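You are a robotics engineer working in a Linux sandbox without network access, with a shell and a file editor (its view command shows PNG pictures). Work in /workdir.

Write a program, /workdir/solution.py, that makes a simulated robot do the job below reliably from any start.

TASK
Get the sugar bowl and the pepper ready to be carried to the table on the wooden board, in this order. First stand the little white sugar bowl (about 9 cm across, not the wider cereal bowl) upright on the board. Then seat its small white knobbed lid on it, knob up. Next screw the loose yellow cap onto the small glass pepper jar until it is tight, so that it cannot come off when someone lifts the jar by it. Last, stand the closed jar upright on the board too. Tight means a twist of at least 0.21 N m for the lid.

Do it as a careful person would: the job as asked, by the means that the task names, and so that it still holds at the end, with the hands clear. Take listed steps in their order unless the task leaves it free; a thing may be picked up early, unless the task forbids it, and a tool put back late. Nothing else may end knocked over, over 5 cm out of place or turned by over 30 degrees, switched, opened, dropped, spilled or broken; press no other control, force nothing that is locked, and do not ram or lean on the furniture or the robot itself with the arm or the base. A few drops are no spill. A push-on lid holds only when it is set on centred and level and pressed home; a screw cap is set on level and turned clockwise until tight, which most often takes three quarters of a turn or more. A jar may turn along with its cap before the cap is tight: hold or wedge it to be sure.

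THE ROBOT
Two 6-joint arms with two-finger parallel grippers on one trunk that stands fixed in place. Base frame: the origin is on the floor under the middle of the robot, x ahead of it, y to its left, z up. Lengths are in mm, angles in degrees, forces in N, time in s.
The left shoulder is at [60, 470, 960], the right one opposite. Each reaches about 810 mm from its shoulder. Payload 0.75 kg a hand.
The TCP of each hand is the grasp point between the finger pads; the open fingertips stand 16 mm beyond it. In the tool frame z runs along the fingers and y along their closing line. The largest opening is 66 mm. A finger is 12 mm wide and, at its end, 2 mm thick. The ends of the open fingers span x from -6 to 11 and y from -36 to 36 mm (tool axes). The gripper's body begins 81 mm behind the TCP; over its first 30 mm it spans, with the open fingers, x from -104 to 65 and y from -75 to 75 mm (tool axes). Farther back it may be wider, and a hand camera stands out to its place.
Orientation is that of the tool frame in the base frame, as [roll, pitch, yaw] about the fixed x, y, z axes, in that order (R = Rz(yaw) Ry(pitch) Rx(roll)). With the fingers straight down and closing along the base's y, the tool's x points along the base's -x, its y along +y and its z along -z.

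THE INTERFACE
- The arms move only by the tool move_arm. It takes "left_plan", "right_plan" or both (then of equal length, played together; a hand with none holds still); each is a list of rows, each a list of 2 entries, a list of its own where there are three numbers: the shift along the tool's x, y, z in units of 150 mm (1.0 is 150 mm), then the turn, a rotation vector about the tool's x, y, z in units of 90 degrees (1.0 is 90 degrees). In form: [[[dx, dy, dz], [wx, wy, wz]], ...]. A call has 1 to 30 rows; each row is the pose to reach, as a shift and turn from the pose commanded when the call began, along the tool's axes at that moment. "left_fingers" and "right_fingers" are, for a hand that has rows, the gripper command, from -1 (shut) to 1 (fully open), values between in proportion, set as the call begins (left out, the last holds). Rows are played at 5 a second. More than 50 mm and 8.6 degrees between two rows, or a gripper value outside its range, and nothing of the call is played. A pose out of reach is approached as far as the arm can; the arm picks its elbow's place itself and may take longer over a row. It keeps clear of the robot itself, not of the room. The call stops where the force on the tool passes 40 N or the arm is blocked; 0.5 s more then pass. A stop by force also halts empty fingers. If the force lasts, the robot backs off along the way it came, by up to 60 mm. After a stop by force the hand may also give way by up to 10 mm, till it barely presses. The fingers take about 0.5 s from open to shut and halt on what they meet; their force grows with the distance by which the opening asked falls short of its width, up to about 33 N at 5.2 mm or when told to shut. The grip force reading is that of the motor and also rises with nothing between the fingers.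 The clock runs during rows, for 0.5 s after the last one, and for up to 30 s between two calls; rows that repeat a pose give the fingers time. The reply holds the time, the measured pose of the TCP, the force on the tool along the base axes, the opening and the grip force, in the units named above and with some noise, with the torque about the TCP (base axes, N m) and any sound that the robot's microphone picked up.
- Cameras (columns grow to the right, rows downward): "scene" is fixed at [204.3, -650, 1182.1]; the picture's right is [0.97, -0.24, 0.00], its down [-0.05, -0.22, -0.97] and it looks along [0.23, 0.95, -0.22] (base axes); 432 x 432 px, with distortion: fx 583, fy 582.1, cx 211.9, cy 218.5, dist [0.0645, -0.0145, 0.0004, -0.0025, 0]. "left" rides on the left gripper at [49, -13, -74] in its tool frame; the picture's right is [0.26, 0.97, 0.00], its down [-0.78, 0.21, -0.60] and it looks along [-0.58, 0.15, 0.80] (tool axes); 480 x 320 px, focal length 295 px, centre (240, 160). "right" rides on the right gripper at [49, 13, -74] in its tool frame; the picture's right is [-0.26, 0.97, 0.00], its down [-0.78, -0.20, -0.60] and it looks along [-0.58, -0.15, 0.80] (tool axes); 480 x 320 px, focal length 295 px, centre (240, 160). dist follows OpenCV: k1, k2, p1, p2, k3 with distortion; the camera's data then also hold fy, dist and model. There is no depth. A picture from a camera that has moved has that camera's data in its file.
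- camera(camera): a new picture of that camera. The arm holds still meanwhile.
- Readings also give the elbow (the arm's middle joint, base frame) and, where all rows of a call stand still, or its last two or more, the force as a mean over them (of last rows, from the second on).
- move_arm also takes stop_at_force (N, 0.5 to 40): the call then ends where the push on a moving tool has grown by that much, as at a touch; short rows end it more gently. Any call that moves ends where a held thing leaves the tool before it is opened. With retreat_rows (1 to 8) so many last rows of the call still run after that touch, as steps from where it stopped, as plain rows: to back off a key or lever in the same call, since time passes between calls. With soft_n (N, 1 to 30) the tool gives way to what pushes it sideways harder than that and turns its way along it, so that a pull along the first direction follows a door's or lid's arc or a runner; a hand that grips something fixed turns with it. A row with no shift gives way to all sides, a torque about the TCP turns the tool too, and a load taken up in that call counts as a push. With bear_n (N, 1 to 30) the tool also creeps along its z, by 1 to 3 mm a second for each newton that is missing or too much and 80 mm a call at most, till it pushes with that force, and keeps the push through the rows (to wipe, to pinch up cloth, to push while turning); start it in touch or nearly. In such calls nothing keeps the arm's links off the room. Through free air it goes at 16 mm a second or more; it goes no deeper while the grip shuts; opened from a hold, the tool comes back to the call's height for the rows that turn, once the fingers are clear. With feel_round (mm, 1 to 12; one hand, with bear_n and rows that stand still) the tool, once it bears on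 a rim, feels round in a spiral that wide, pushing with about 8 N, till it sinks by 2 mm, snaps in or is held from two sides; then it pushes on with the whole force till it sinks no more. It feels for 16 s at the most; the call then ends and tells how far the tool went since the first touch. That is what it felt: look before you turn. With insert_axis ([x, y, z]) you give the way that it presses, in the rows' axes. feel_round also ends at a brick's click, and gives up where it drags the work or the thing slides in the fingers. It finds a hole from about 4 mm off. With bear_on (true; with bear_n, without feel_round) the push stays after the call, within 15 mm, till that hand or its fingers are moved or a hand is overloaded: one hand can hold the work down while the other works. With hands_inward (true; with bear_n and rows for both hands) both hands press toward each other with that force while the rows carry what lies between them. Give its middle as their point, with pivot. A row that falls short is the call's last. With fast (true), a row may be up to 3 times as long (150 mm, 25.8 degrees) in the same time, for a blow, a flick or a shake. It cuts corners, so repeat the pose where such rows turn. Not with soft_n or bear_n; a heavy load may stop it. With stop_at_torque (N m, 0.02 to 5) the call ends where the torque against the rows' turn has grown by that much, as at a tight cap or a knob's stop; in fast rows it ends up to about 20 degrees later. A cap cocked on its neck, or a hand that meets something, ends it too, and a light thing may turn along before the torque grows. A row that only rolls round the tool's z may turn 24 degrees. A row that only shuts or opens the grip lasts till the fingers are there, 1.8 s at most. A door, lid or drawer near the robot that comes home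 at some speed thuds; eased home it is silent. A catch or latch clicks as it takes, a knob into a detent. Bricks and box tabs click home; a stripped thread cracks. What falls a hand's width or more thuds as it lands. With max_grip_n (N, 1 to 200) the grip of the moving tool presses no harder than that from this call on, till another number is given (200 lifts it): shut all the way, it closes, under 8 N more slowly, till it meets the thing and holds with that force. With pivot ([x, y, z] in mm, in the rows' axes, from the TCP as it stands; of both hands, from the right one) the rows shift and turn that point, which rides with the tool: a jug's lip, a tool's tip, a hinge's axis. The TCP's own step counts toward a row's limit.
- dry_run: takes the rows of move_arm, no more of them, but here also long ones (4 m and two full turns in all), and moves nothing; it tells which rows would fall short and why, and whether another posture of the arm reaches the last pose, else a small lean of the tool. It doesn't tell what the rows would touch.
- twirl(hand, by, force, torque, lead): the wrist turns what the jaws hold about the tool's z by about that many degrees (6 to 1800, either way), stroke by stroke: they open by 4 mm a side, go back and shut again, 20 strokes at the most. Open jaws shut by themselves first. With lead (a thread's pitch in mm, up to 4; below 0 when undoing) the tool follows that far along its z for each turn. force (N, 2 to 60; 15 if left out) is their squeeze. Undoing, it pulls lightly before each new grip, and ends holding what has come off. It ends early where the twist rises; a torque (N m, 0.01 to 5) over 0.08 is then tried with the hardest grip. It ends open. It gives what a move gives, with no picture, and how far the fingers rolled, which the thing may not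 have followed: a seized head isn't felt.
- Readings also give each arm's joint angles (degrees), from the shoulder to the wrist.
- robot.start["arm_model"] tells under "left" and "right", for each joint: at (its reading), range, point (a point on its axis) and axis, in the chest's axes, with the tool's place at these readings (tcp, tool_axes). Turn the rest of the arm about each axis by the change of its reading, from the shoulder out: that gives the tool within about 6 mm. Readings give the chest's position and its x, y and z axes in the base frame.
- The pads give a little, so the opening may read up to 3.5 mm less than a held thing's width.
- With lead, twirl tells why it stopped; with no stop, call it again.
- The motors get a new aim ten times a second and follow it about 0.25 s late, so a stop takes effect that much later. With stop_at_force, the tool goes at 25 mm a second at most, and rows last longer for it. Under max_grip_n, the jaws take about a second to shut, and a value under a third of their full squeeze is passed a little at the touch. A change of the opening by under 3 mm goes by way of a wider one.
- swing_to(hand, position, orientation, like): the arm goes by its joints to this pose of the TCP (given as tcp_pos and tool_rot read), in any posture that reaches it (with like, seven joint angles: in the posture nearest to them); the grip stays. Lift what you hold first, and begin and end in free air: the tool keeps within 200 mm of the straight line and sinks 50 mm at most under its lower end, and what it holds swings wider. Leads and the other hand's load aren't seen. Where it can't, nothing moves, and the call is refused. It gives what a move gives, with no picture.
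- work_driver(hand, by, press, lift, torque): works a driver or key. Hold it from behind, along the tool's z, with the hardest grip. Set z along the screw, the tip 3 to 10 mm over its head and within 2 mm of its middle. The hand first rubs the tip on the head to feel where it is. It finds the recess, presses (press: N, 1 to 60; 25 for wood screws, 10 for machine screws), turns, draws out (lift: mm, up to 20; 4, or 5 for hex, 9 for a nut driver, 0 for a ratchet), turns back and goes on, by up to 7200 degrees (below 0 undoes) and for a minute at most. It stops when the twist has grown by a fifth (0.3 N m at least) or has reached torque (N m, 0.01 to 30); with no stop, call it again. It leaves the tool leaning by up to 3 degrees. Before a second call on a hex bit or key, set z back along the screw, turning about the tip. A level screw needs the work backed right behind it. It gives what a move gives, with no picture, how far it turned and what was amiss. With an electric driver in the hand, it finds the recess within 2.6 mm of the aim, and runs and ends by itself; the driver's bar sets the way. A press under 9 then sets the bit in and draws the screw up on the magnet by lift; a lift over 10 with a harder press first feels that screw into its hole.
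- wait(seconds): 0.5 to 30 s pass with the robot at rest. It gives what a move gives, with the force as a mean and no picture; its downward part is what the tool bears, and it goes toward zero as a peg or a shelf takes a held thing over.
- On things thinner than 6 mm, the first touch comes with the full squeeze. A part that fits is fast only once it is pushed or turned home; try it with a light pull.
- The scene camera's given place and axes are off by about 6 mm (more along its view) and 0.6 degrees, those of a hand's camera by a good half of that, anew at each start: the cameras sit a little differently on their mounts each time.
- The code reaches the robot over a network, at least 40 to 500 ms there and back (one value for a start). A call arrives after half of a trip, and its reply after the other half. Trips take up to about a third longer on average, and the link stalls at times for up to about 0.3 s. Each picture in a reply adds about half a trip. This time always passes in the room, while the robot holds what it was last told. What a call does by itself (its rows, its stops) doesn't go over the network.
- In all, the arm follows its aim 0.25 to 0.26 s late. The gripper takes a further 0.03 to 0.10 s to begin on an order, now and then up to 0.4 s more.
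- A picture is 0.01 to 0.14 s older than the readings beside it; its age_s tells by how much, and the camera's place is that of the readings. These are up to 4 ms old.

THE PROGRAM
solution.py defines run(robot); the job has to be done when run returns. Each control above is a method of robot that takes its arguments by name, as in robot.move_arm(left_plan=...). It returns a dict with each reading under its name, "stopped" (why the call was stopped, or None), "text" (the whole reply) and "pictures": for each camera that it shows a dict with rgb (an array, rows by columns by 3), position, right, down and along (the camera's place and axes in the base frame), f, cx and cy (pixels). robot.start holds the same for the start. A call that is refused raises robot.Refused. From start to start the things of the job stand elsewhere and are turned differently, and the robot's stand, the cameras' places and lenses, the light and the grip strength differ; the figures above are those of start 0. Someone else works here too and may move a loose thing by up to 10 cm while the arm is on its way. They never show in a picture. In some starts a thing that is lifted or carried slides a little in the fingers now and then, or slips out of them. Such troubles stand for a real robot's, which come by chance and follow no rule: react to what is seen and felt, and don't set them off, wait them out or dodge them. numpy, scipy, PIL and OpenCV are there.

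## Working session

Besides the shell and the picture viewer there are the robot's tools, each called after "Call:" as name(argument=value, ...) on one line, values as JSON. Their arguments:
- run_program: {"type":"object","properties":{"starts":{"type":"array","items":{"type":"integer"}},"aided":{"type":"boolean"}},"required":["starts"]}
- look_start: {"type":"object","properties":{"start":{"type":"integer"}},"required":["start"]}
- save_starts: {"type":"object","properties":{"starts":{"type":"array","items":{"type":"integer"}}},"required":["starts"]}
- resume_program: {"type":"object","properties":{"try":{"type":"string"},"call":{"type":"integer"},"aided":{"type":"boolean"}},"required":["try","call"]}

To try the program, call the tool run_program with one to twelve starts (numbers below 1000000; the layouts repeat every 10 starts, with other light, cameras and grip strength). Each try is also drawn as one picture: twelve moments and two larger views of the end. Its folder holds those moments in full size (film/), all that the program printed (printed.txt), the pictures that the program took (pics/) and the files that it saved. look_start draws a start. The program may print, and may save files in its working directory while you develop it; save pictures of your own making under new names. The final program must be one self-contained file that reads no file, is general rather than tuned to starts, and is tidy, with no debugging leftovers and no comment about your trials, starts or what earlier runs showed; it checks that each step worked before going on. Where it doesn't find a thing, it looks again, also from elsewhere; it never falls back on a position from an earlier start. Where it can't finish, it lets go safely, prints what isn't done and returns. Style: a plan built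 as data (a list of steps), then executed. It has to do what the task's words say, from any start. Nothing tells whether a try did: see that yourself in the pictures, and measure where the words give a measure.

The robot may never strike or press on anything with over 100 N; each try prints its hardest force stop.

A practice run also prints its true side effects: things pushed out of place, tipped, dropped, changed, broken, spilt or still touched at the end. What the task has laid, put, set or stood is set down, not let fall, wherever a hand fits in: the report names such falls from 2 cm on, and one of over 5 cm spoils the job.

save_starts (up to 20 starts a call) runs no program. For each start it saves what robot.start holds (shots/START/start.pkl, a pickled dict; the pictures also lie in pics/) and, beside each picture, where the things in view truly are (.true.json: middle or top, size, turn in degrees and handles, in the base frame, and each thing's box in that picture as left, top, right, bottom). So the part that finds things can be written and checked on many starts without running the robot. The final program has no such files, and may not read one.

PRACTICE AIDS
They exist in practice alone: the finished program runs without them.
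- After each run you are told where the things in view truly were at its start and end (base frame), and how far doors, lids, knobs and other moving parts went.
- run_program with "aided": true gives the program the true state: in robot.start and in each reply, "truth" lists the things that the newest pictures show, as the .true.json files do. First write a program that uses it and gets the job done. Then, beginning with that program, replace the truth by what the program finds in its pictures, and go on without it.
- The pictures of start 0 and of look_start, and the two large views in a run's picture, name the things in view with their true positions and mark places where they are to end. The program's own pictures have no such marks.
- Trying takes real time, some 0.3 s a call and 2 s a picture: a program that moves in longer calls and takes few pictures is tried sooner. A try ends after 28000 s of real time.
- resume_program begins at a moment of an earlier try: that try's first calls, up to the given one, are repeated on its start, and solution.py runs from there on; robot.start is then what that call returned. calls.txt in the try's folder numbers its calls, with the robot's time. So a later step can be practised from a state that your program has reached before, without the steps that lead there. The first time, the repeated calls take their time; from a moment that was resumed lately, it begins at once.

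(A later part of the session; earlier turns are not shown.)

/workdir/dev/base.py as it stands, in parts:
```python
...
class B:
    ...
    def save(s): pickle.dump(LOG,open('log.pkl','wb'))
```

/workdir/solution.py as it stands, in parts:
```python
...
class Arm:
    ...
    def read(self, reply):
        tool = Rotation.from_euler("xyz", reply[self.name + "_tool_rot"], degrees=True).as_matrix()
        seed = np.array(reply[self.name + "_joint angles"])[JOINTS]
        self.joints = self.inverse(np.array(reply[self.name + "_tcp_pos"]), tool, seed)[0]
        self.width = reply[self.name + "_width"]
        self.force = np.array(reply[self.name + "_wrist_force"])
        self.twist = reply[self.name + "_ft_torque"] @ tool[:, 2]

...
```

View /workdir/runs/043_start13645/film.png

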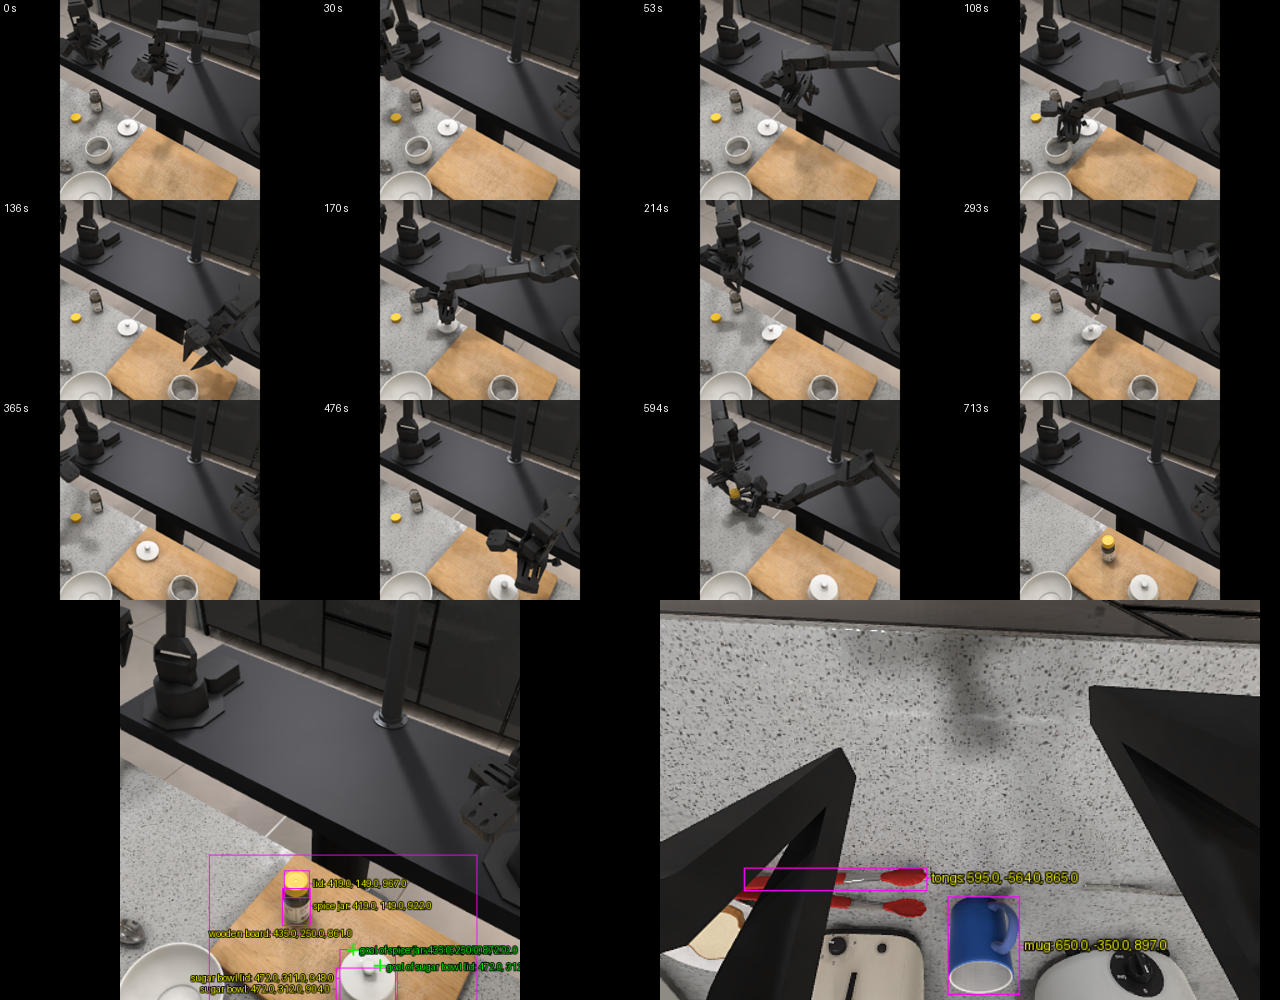

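View /workdir/runs/043_start19908/film.png

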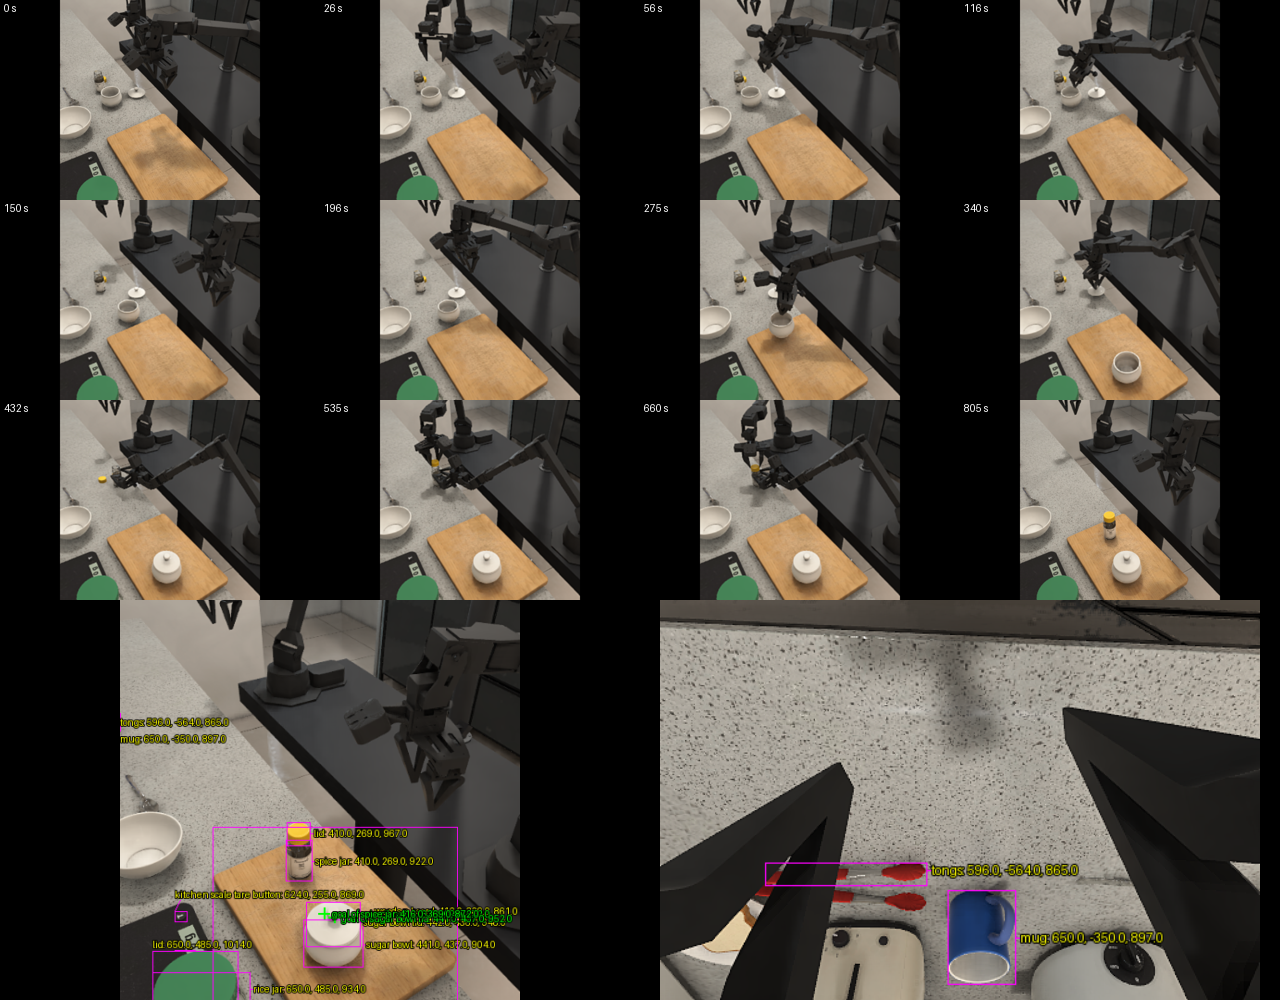

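```bash
cd /workdir && python3 - <<'E'
import glob
from PIL import Image, ImageDraw
ds=sorted(glob.glob('runs/043_start*'),key=lambda d:int(d.split('start')[1]))
W=Image.new('RGB',(4*360,3*360))
for i,d in enumerate(ds):
    f=sorted(glob.glob(d+'/film/*.png'))[-1]
    im=Image.open(f).convert('RGB'); im=im.resize((360,360)); ImageDraw.Draw(im).text((4,4),d.split('start')[1],fill=(255,255,0))
    W.paste(im,(360*(i%4),360*(i//4)))
W.save('/tmp/ends043.png')
E
cat dev/res2.py; for p in parts/probe*.py; do echo "== $p"; head -3 $p; done; grep -l "undo\|roll(-" parts/probe*.py
```

```text
"""python3 dev/res2.py START TIGHT [PROBE.py] -> dev solution.py that goes on from a resumed moment"""
import sys,pickle,base64,zlib,glob
start=dict(pickle.load(open(f'/workdir/shots/{sys.argv[1]}/start.pkl','rb'))); start.pop('truth',None)
start['pictures']={k:{a:b for a,b in v.items() if a!='rgb'} for k,v in start['pictures'].items()}
blob=base64.b64encode(zlib.compress(pickle.dumps(start)))
src=''.join(open(f).read() for f in sorted(glob.glob('/workdir/parts/[0-9]*.py')))+f'''
_init = Job.__init__
def _resumed(self, robot):
    import base64, zlib
    robot.start = _pickle.loads(zlib.decompress(base64.b64decode({blob!r})))
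    _init(self, robot); self.tightened = {bool(int(sys.argv[2]))}
    reply = robot.wait(seconds=1)
    for h in self.counter.hands: h.read(reply)
    self.clear_hands()
Job.__init__ = _resumed
_find = Job.find
def _stash(self, shape, views, *a):
    if shape is LID:
        C = self.counter
        _pickle.dump(dict(start=self.robot.start, level=C.level, front=C.front, board=C.board, errors=[h.errors for h in C.hands], truth=self.robot.truth,
            views=[(v.arm.name, v.joints, v.opening, v.rgb, v.lens) for v in views]), open(f'survey{{self.robot.n}}.pkl', 'wb'))
    return _find(self, shape, views, *a)
Job.find = _stash
'''+(open(sys.argv[3]).read() if len(sys.argv)>3 else '')+open('/workdir/parts/hook.py').read()
open('/workdir/solution.py','w').write(src)
== parts/probe1.py
SURVEY = [(30, 330, 270, -8, 0), (52, 400, 270, 0, 30), (55, 470, 210, 0, -75), (50, 590, 210, 40, 0), (50, 470, 190, 0, 100),
          (58, 540, 180, 18, -10), (40, 400, 220, -15, -30)]
def run(robot):
== parts/probe10.py
def run(robot):
    job = Job(robot); job.survey(); L = job.left
    take, tr = Hand.take, track
== parts/probe11.py
_plain = run
def run(robot):
    job = Job(robot); L = job.left; C = job.counter
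== parts/probe2.py
SURVEY = {
    "right": [(30, 300, 270, -10, 30), (52, 390, 260, -10, 12), (58, 450, 210, -5, -2), (45, 480, 190, 0, -85),
              (50, 520, 170, 25, 50), (42, 470, 190, -5, 112), (40, 380, 170, -18, 60)],
== parts/probe3.py

SURVEY = {
    "right": [(30, 300, 270, -10, 30), (52, 390, 260, -10, 12), (58, 450, 210, -5, -2), (45, 480, 190, 0, -85),
== parts/probe4.py
def run(robot):
    C, (L, R) = survey(robot)
    ys, xs = np.nonzero(C.board); mid = np.r_[np.r_[xs.mean(), ys.mean()] + MAP_ORIGIN, C.level + 22]
== parts/probe5.py
def run(robot):
    L, R = Arm(robot, "left"), Arm(robot, "right")
    p = np.array([280, -400, 1100.]); R.swing(p, R.facing(p))
== parts/probe6.py
def run(robot):
    job = Job(robot)
    job.survey()
== parts/probe7.py


def probe(job):
== parts/probe8.py


def probe(job):
== parts/probe9.py
def run(robot):
    job = Job(robot); job.survey()
    print({k: (t['centre'], t['tilt']) for k, t in robot.truth.items() if k in robot.NAMES.values()})
parts/probe8.py
```

View /tmp/ends043.png

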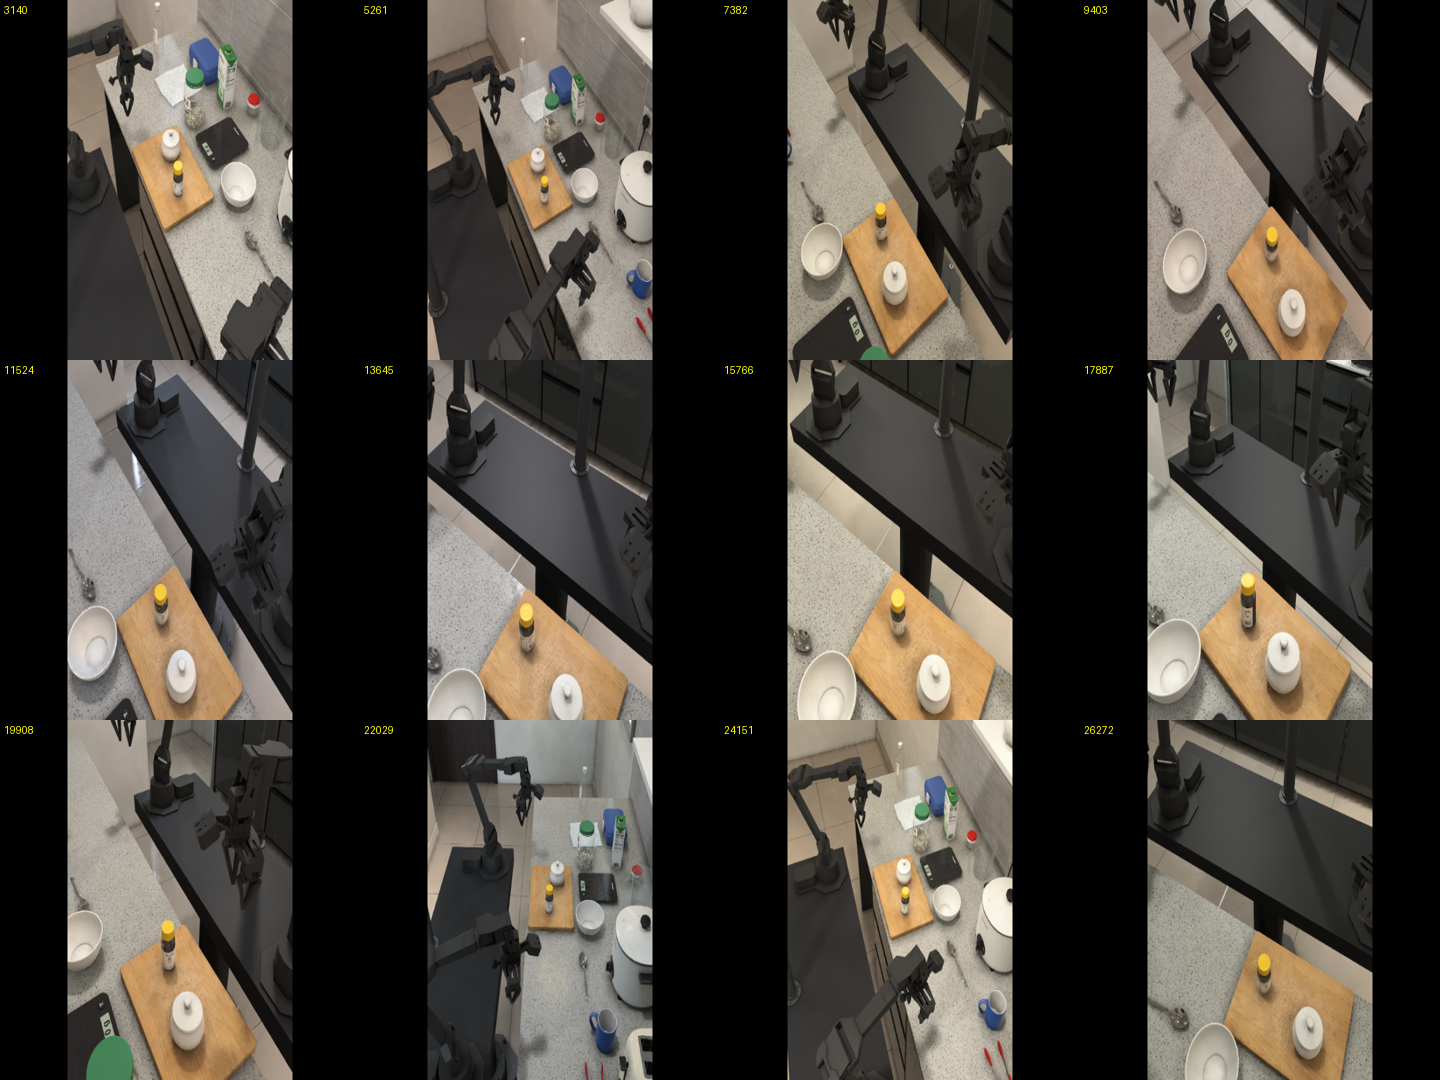

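```bash
cd /workdir && cat parts/probe8.py; cat parts/probe7.py; cat parts/hook.py; ls dev; tail -3 runs/043_start19908/calls.txt runs/043_start13645/calls.txt runs/043_start22029/calls.txt; ls runs | tail -40
```

```text
def probe(job):
    right, left = job.right, job.left
    T = job.robot.truth
    job.pause(); left.hold_at(job.poses[JAR]); right.gap = right.width
    def true():
        left.look(); return np.array(T['lid']['centre']) - T['spice jar']['centre'], T['lid']['tilt']
    for r in (1.8, 3):
      for a in (0, 90, 180, 270):
        jar = job.follow_jar()
        tcp, tool = right.holding_at(jar.at(JAR.height + 4) + r * direction(a), STROKE / 2)
        right.go(tcp + CAP_LEAD * tool[:, 0], tool, step=6, within=0.7)
        note('OVER', r, a, 'true', *true())
        right.sink(right.load().foot[2] - jar.foot[2] - THREAD_START + 2)
        job.pause()
        note('  SUNK', right.load().foot - jar.foot, right.force, 'true', *true())
        for k in range(2):
          if right.load().foot[2] > jar.foot[2] + THREAD_START + 5:
            right.roll(-40)
            job.pause()
            note('  ROLLED', right.load().foot - jar.foot, right.force, 'true', *true())
        right.lift(20, step=4)
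        right.check_load()


def probe(job):
    right, jar = job.right, job.poses[JAR]
    T = job.robot.truth
    def true(): return np.array(T['lid']['centre']) - T['spice jar']['centre'], T['lid']['tilt']
    for off in [(0, 0), (3, 0), (0, 3), (-3, 0), (0, -3), (2, 2)]:
        aim = jar.at(JAR.height + 4) + [*off, 0]
        for i in range(4):
            right.go(*right.holding_at(aim, -30), step=6, within=0.7)
            offset = job.cap_offset()
            note('hover', off, right.load().foot - aim, 'offset', offset, 'true', *true())
            if span(offset, [0, 0]) < 0.9: break
            aim = at_height(right.load().foot - offset, aim[2])
        before = right.load().foot
        right.sink(right.load().foot[2] - jar.foot[2] - THREAD_START + 2)
        job.left.look(); note('SUNK', right.load().foot - before, right.load().foot[2] - jar.foot[2], right.force, 'true', *true())
        right.lift(20, step=4)


# ---- development hook
import pickle as _pickle, time as _time, traceback as _tb
LOG = []; SNAPS = {}; REAL = {}; T0 = _time.time()
def note(*a):
    LOG.append(('note', str(a), None))
    with open('notes.txt', 'a') as f: print(*[round(float(x), 2) if isinstance(x, (float, np.floating)) else x for x in a], file=f)
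np.set_printoptions(legacy='1.25', precision=1, suppress=True, linewidth=200)
class _Spy:
    def __init__(self, robot):
        self.r, self.start, self.Refused = robot, robot.start, robot.Refused
        self.n = 0; self.truth = {}; self.keep(robot.start)
        LOG.append(('start', {}, dict(robot.start)))
    def keep(self, o):
        for t in o.get('truth') or []:
            if 'centre' in t and not (t['name'] == 'lid' and t['size'][0] > 45): self.truth[t['name']] = t
    NAMES = {'sugar bowl': 'sugar bowl', "sugar bowl's lid": 'sugar bowl lid', 'pepper jar': 'spice jar', 'yellow cap': 'lid', 'cereal bowl': 'cereal bowl', 'closed pepper jar': 'spice jar'}
    offset = np.zeros(3)
    def calibrated(self, C):
        _pickle.dump((C.level, [a.errors for a in C.hands]), open('cal.pkl', 'wb'))
    def snapshot(self, job):
        P = lambda p: p and (p.foot, p.axis)
        C = job.counter
        SNAPS[self.n] = dict(level=C.level, front=C.front, board=np.packbits(C.board), poses={s.name: P(p) for s, p in C.poses.items()}, tightened=job.tightened, offset=self.offset,
            hands=[dict(errors=h.errors, trail=h.trail, joints=h.joints, width=h.width, held=h.held and h.held.name, hold=P(h.hold)) for h in C.hands])
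        note('snapshot', self.n)
    def gauge(self, C):
        if self.truth and not self.offset.any() and all(s in C.poses for s in (BOWL, LID, JAR, CAP)):
            self.offset = np.median([C.poses[s].at(s.height / 2) - self.truth[self.NAMES[s.name]]['centre'] for s in (BOWL, LID, JAR, CAP)], 0)
            note('gauge', self.offset, 'level', C.level)
    def compare(self, s, p):
        t = self.truth.get(self.NAMES[s.name])
        if t: note('      truth', s.name, 'est-true', p.at(s.height / 2) - self.offset - t['centre'], 'tilt est/true', round(lean(p.axis), 1), t['tilt'], 'true', t['centre'], 'yaw', t['yaw'])
    def __getattr__(self, name):
        def f(**k):
            t0 = _time.time(); o = getattr(self.r, name)(**k); self.n += 1; self.keep(o); REAL[name] = REAL.get(name, 0) + _time.time() - t0
            LOG.append((name, k, dict(o)))
            extra = [l for l in o['text'].split('\n') if 'stops so far' not in l and not l.startswith(('t:', 'left_', 'right_', 'chest', 'taken', 'left joints', 'right joints'))]
            if extra: note('  call', self.n, name, extra)
            return o
        return f
_run = run
def run(robot):
    try: _run(_Spy(robot))
    except Exception: print(_tb.format_exc()[-1500:])
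    finally: note('real', {k: round(v) for k, v in REAL.items()}, 'total', _time.time() - T0, 'cpu', _time.process_time()); _pickle.dump(LOG, open('log.pkl', 'wb')); _pickle.dump(SNAPS, open('snaps.pkl', 'wb'))
__pycache__
a.png
b.png
base.py
build.sh
cal005.pkl
cal_005_start0.pkl
cal_006_start1.pkl
cal_006_start15.pkl
cal_006_start2.pkl
cal_006_start3.pkl
cal_006_start4.pkl
cal_006_start6.pkl
cal_006_start7.pkl
cal_006_start9.pkl
cmd.py
cue.py
ends025.png
ex1.py
ex2.py
ex3.py
ex4.py
ex5.py
ex6.py
final.py
final_025.py
final_043.py
fm.py
fm2.py
fr.py
gap.py
hand_cases.py
hc.py
laststroke.py
lat.py
loc0.py
mont.py
n.sh
neck.py
o1
o2
off.py
plot.py
prep.py
pres.py
reach.py
res2.py
resume.py
slides.py
sload.py
st.py
sub.py
sum.py
sv.py
t1.py
t2.py
t3.py
tr.py
025_start109
026_start100
027_start101
028_start106
029_start12864
029_start20935
029_start2310
029_start33186
029_start4471
029_start48217
029_start51748
029_start67329
029_start7702
029_start80452
029_start9153
029_start99125
031_start80452
032_start4471
033_start4471
034_start80452
035_start4471
036_start4471
037_start80452
038_start80452
039_start80452
040_start80452
041_start2
042_start2
043_start11524
043_start13645
043_start15766
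043_start17887
043_start19908
043_start22029
043_start24151
043_start26272
043_start3140
043_start5261
043_start7382
043_start9403tail: option used in invalid context -- 3
```

Call:
save_starts(starts=[19908,13645,22029])

```text
shots/19908: start.pkl, pics/000_scene.true.json, pics/000_right.true.json, pics/000_left.true.json
shots/13645: start.pkl, pics/000_scene.true.json, pics/000_right.true.json, pics/000_left.true.json
shots/22029: start.pkl, pics/000_scene.true.json, pics/000_right.true.json, pics/000_left.true.json
```

```bash
cd /workdir && cat dev/laststroke.py; diff <(python3 -c "print(open('runs/026_start100/solution.py').read())") dev/final_025.py | head -90; cat runs/026_start100/printed.txt | head -30; ls runs/026_start100; for r in 19908 13645 22029; do tail -n 2 runs/043_start$r/calls.txt; done
```

```text
import sys,glob
for d in sorted(glob.glob(f'runs/{sys.argv[1]}_start*')):
    rows=[l.split() for l in open(d+'/calls.txt')]
    t=[float(r[1]) for r in rows]; w=max(i for i,r in enumerate(rows) if r[3]=='wait')
    print(d, ' '.join(f"{rows[i][0]}:{t[i]-t[i-1]:.1f}" for i in range(w+1,w+18)))
1360,1363d1359
< 
< class Bare(Arm):
<     def __init__(self, robot, name, model):
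<         self.robot, self.name = robot, name
1365,1378c1361,1378
<     s = robot.start
<     def tw(r):
<         tool = Rotation.from_euler("xyz", r["right_tool_rot"], degrees=True).as_matrix()
<         return round(float(-(r["right_ft_torque"] @ tool[:, 2])), 3)
<     print("at the end of the last stroke: width", s["right_width"], "twist", tw(s), "wrist", s["right_joint angles"][-1])
<     out = []
<     for i in range(16):
<         r = robot.move_arm(right_plan=[[[0, 0, 0], [0, 0, -3 / 90]]] * 2)
<         out.append((round(r["right_joint angles"][-1] - s["right_joint angles"][-1], 1), tw(r)))
<     print("undoing:", out)
<     robot.move_arm(right_plan=[[[0, 0, 0], [0, 0, 0]]] * 5, right_fingers=0.7)
<     print("free, clockwise:", [tw(robot.move_arm(right_plan=[[[0, 0, 0], [0, 0, 4 / 90]]] * 2)) for _ in range(3)])
<     print("free, back:", [tw(robot.move_arm(right_plan=[[[0, 0, 0], [0, 0, -4 / 90]]] * 2)) for _ in range(3)])
< 
---
>     job = Job(robot)
>     for _ in range(TRIES):
>         try:
>             job.survey()
>             for name, do, is_done in PLAN:
>                 if not is_done(job):
>                     do(job)
>                 if not is_done(job):
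>                     raise Trouble(f"couldn't {name}")
>             job.inspect_lid()
>             job.clear_hands()
>             if all(is_done(job) for _, _, is_done in PLAN):
>                 print("Done.")
>                 return
>         except (Trouble, robot.Refused) as trouble:
>             print(f"Trouble: {trouble}")
>             job.clear_hands()
>     print("Not done:", "; ".join(name for name, _, is_done in PLAN if not is_done(job)))
at the end of the last stroke: width 37.9 twist 0.353 wrist -16.6
undoing: [(-0.3, -0.324), (-2.8, -0.445), (-5.9, -0.405), (-9.3, -0.345), (-12.3, -0.287), (-15.7, -0.218), (-18.9, -0.197), (-21.5, -0.148), (-24.9, -0.066), (-28.1, -0.117), (-30.9, -0.129), (-34.2, -0.066), (-37.0, -0.096), (-39.9, -0.066), (-43.1, -0.074), (-46.1, -0.097)]
free, clockwise: [0.086, 0.077, 0.065]
free, back: [-0.045, -0.097, -0.024]
calls.txt
film
film.png
printed.txt
solution.py
373 802.2 s camera
374 805.0 s move_arm
358 710.5 s camera
359 713.2 s move_arm
262 481.9 s camera
263 484.6 s move_arm
```

```bash
cd /workdir && python3 dev/laststroke.py 043; python3 dev/laststroke.py 025 | head -2; head -n 3 runs/026_start100/calls.txt; grep -c . runs/026_start100/calls.txt; sed -n '195,235p' runs/026_start100/calls.txt | tr '\n' ';'
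```

```text
runs/043_start11524 163:1.7 164:1.6 165:1.3 166:2.2 167:1.7 168:2.6 169:1.3 170:2.2 171:2.5 172:1.6 173:1.4 174:2.9 175:1.6 176:5.0 177:2.2 178:2.5 179:2.8
runs/043_start13645 286:1.2 287:1.0 288:1.0 289:1.1 290:1.0 291:1.0 292:1.8 293:1.4 294:2.0 295:1.0 296:1.0 297:1.8 298:1.8 299:1.2 300:1.8 301:1.3 302:4.4
runs/043_start15766 193:1.2 194:1.3 195:1.9 196:1.5 197:2.2 198:1.1 199:1.9 200:2.1 201:1.2 202:2.4 203:1.2 204:4.5 205:1.9 206:2.3 207:2.5 208:2.7 209:1.1
runs/043_start17887 233:1.1 234:1.1 235:2.0 236:1.5 237:2.4 238:1.1 239:2.4 240:1.9 241:1.4 242:1.2 243:1.7 244:1.3 245:4.8 246:2.0 247:2.3 248:2.4 249:2.7
runs/043_start19908 304:1.6 305:1.4 306:1.3 307:2.1 308:1.7 309:2.6 310:1.3 311:2.2 312:2.3 313:1.5 314:2.1 315:1.6 316:4.7 317:2.2 318:2.5 319:2.5 320:2.9
runs/043_start22029 197:1.0 198:0.9 199:1.8 200:1.3 201:1.8 202:1.0 203:1.7 204:1.6 205:1.2 206:1.7 207:1.2 208:4.3 209:1.8 210:2.2 211:2.4 212:2.5 213:1.2
runs/043_start24151 199:1.5 200:1.4 201:1.2 202:1.2 203:1.2 204:1.3 205:1.4 206:1.2 207:2.0 208:1.6 209:2.2 210:1.3 211:1.8 212:2.0 213:1.5 214:2.4 215:1.4
runs/043_start26272 222:1.0 223:1.0 224:1.0 225:1.0 226:1.1 227:1.0 228:1.8 229:1.4 230:2.3 231:1.0 232:1.9 233:1.8 234:1.2 235:1.8 236:1.2 237:4.5 238:2.0
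runs/043_start3140 201:1.4 202:1.7 203:1.4 204:1.8 205:1.0 206:1.7 207:1.6 208:1.2 209:1.7 210:1.2 211:4.4 212:1.7 213:2.2 214:2.2 215:2.5 216:1.0 217:0.0
runs/043_start5261 181:1.3 182:1.3 183:1.1 184:1.2 185:1.1 186:1.1 187:1.1 188:1.9 189:1.5 190:2.5 191:1.1 192:1.9 193:2.1 194:1.3 195:2.3 196:1.3 197:4.4
runs/043_start7382 199:1.1 200:1.0 201:1.9 202:1.4 203:2.6 204:1.1 205:1.8 206:2.1 207:1.3 208:1.9 209:1.3 210:4.4 211:1.9 212:2.2 213:2.4 214:2.6 215:1.0
runs/043_start9403 240:1.0 241:1.0 242:1.8 243:1.4 244:2.0 245:1.1 246:1.8 247:1.6 248:1.2 249:1.0 250:1.0 251:1.8 252:1.2 253:4.4 254:1.8 255:2.2 256:2.2
runs/025_start100 181:1.3 182:1.1 183:1.1 184:1.1 185:1.1 186:1.1 187:1.9 188:1.4 189:2.3 190:1.1 191:1.9 192:2.0 193:1.4 194:1.1 195:1.1 196:1.9 197:1.5
runs/025_start101 187:1.1 188:1.2 189:1.7 190:1.4 191:1.8 192:1.0 193:1.7 194:1.6 195:1.1 196:2.2 197:1.2 198:4.3 199:1.7 200:2.2 201:2.2 202:2.3 203:1.0
1 3.4 s move_arm
2 6.7 s move_arm
3 6.9 s camera
213
195 373.9 s move_arm;196 375.0 s move_arm;197 376.1 s move_arm;198 377.2 s move_arm;199 378.3 s move_arm;200 379.4 s move_arm;201 380.5 s move_arm;202 381.5 s move_arm;203 382.6 s move_arm;204 383.8 s move_arm;205 384.9 s move_arm;206 386.0 s move_arm;207 387.9 s move_arm;208 389.0 s move_arm;209 390.1 s move_arm;210 391.1 s move_arm;211 392.2 s move_arm;212 393.3 s move_arm;213 394.4 s move_arm;
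```

```bash
cd /workdir && cmp solution.py dev/final_043.py && cat > dev/undo_probe.py <<'E'
import numpy as np
from scipy.spatial.transform import Rotation
def run(robot):
    s = robot.start
    def tw(r):
        tool = Rotation.from_euler("xyz", r["right_tool_rot"], degrees=True).as_matrix()
        return round(float(-(r["right_ft_torque"] @ tool[:, 2])), 2)
    print("end of last stroke: width", s["right_width"], "twist", tw(s))
    print("undoing:", [tw(robot.move_arm(right_plan=[[[0, 0, 0], [0, 0, -3 / 90]]] * 2)) for i in range(8)])
    robot.move_arm(right_plan=[[[0, 0, 0], [0, 0, 0]]] * 5, right_fingers=0.7)
    print("free, back:", [tw(robot.move_arm(right_plan=[[[0, 0, 0], [0, 0, -4 / 90]]] * 2)) for _ in range(4)])
E
cp dev/undo_probe.py solution.py
```

```text
(no output)
```

Call:
resume_program(try="043_start19908", call=310)

```text
start 19908: the program ran to its end; ended at 678 s after 13 calls; force stops 0; side effects: spice jar is still touched; picture: runs/045_start19908/film.png
truly, at the start (base frame, mm): sugar bowl middle [453.0, -2.0, 882.0], turned -26.0 degrees; chopping board top [416.0, 369.0, 872.0], turned -87.0 degrees; sugar bowl lid middle [331.0, -11.0, 868.0], turned 1.0 degrees; spice jar middle [463.0, -118.0, 900.0], turned 137.0 degrees; wooden board middle [416.0, 369.0, 861.0], turned -87.0 degrees; lid middle [430.0, -190.0, 859.0], turned 90.0 degrees; kitchen scale tare button middle [624.0, 255.0, 869.0], slid to -0.0 (shut 0.0, open 2.0); cereal bowl middle [640.0, 90.0, 884.0], turned -90.0 degrees; spoon middle [600.0, -130.0, 859.0], turned 94.0 degrees; lid middle [650.0, 485.0, 1014.0], turned -90.0 degrees; top bench drawer middle [511.0, 129.0, 706.0], slid to 0.0 (shut 0.0, open 400.0); rice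 jar middle [650.0, 485.0, 934.0], turned -90.0 degrees; kitchen scale middle [710.0, 310.0, 859.0], turned -90.0 degrees
truly, at the end (base frame, mm): sugar bowl middle [441.0, 437.0, 904.0], turned 18.0 degrees; sugar bowl lid middle [442.0, 436.0, 948.0], turned 56.0 degrees; spice jar middle [380.0, -123.0, 900.0], turned 131.0 degrees; lid middle [380.0, -123.0, 945.0], turned -157.0 degrees; spoon middle [600.0, -130.0, 859.0], turned 94.0 degrees; cereal bowl middle [640.0, 90.0, 884.0], turned -90.0 degrees; mug middle [650.0, -350.0, 897.0], turned 150.0 degrees; kitchen scale tare button middle [624.0, 255.0, 869.0], slid to -0.0 (shut 0.0, open 2.0)
truly, parts that move: kitchen scale tare button slides from 0 (shut) to 2 (open) mm: -0 at the start, -0 to -0 on the way, -0 at the end; top bench drawer slides from 0 (shut) to 400 (open) mm: 0 at the start, 0 to 0 on the way, 0 at the end; rice cooker heat dial turns from 210 (shut) to 0 (open) degrees: 210 at the start, 210 to 210 on the way, 210 at the end; middle bench drawer slides from 0 (shut) to 400 (open) mm: 0 at the start, 0 to 0 on the way, 0 at the end
end of last stroke: width 38.0 twist 0.42
undoing: [-0.21, -0.46, -0.41, -0.36, -0.33, -0.29, -0.24, -0.17]
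free, back: [-0.01, -0.01, -0.02, -0.03]
```

Call:
resume_program(try="043_start13645", call=296)

```text
start 13645: the program ran to its end; ended at 610 s after 13 calls; force stops 0; side effects: spice jar is still touched; picture: runs/046_start13645/film.png
truly, at the start (base frame, mm): sugar bowl middle [500.0, 0.0, 882.0], turned 90.0 degrees; chopping board top [435.0, 250.0, 872.0], turned 90.0 degrees; sugar bowl lid middle [351.0, 3.0, 868.0], turned -175.0 degrees; spice jar middle [343.0, -160.0, 900.0], turned 54.0 degrees; lid middle [430.0, -190.0, 859.0], turned 90.0 degrees; wooden board middle [435.0, 250.0, 861.0], turned 90.0 degrees; spoon middle [600.0, -130.0, 859.0], turned 94.0 degrees; cereal bowl middle [640.0, 90.0, 884.0], turned -90.0 degrees; top bench drawer middle [511.0, 129.0, 706.0], slid to 0.0 (shut 0.0, open 400.0); kitchen scale tare button middle [624.0, 255.0, 869.0], slid to -0.0 (shut 0.0, open 2.0); rice cooker heat dial middle [713.0, -130.0, 902.0], turned to 210.0 degrees (shut 210.0, open 0.0); mug middle [650.0, -350.0, 897.0], turned 150.0 degrees
truly, at the end (base frame, mm): sugar bowl middle [472.0, 312.0, 904.0], turned 114.0 degrees; chopping board top [435.0, 250.0, 872.0], turned 90.0 degrees; sugar bowl lid middle [472.0, 311.0, 948.0], turned -131.0 degrees; spice jar middle [341.0, -154.0, 900.0], turned 63.0 degrees; lid middle [341.0, -155.0, 945.0], turned -173.0 degrees; spoon middle [600.0, -130.0, 859.0], turned 94.0 degrees; cereal bowl middle [640.0, 90.0, 884.0], turned -90.0 degrees; top bench drawer middle [511.0, 129.0, 706.0], slid to 0.0 (shut 0.0, open 400.0); wooden board middle [435.0, 250.0, 861.0], turned 90.0 degrees
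truly, parts that move: top bench drawer slides from 0 (shut) to 400 (open) mm: 0 at the start, 0 to 0 on the way, 0 at the end; kitchen scale tare button slides from 0 (shut) to 2 (open) mm: -0 at the start, -0 to -0 on the way, -0 at the end; rice cooker heat dial turns from 210 (shut) to 0 (open) degrees: 210 at the start, 210 to 210 on the way, 210 at the end; middle bench drawer slides from 0 (shut) to 400 (open) mm: 0 at the start, 0 to 0 on the way, 0 at the end
end of last stroke: width 38.2 twist 0.46
undoing: [-0.2, -0.39, -0.41, -0.38, -0.41, -0.27, -0.4, -0.48]
free, back: [-0.01, -0.05, -0.06, -0.03]
```

Call:
resume_program(try="043_start22029", call=202)

```text
start 22029: the program ran to its end; ended at 384 s after 13 calls; force stops 0; side effects: spice jar is still touched; picture: runs/047_start22029/film.png
truly, at the start (base frame, mm): sugar bowl middle [477.0, -110.0, 882.0], turned 88.0 degrees; chopping board top [435.0, 250.0, 872.0], turned 90.0 degrees; sugar bowl lid middle [362.0, -38.0, 868.0], turned 173.0 degrees; spice jar middle [367.0, -178.0, 900.0], turned -32.0 degrees; wooden board middle [435.0, 250.0, 861.0], turned 90.0 degrees; lid middle [430.0, -190.0, 859.0], turned 90.0 degrees; cereal bowl middle [640.0, 90.0, 884.0], turned -90.0 degrees; spoon middle [600.0, -130.0, 859.0], turned 94.0 degrees; top bench drawer middle [511.0, 129.0, 706.0], slid to 0.0 (shut 0.0, open 400.0); kitchen scale tare button middle [624.0, 255.0, 869.0], slid to -0.0 (shut 0.0, open 2.0)
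truly, at the end (base frame, mm): sugar bowl middle [470.0, 320.0, 904.0], turned 134.0 degrees; chopping board top [435.0, 250.0, 872.0], turned 90.0 degrees; sugar bowl lid middle [470.0, 320.0, 948.0], turned -148.0 degrees; spice jar middle [366.0, -134.0, 900.0], turned -33.0 degrees; lid middle [366.0, -134.0, 945.0], turned -171.0 degrees; spoon middle [600.0, -130.0, 859.0], turned 94.0 degrees; rice cooker heat dial middle [713.0, -130.0, 902.0], turned to 210.0 degrees (shut 210.0, open 0.0); cereal bowl middle [640.0, 90.0, 884.0], turned -90.0 degrees; top bench drawer middle [511.0, 129.0, 706.0], slid to 0.0 (shut 0.0, open 400.0); mug middle [650.0, -350.0, 897.0], turned 150.0 degrees; wooden board middle [435.0, 250.0, 861.0], turned 90.0 degrees
truly, parts that move: top bench drawer slides from 0 (shut) to 400 (open) mm: 0 at the start, 0 to 0 on the way, 0 at the end; kitchen scale tare button slides from 0 (shut) to 2 (open) mm: -0 at the start, -0 to -0 on the way, -0 at the end; rice cooker heat dial turns from 210 (shut) to 0 (open) degrees: 210 at the start, 210 to 210 on the way, 210 at the end; toaster cancel button slides from 0 (shut) to 2 (open) mm: -0 at the start, -0 to -0 on the way, -0 at the end
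end of last stroke: width 38.2 twist 0.38
undoing: [-0.29, -0.39, -0.29, -0.29, -0.21, -0.17, -0.12, -0.09]
free, back: [-0.02, -0.02, 0.0, -0.02]
```

```bash
cd /workdir && cp dev/final_043.py solution.py
```

```text
(no output)
```

```bash
cd /workdir && cmp solution.py runs/043_start3140/solution.py && echo "same file as the one tried" && python3 -c "import solution" && grep -n "open(\|truth\|pickle\|note(" solution.py
```

```text
same file as the one tried
```

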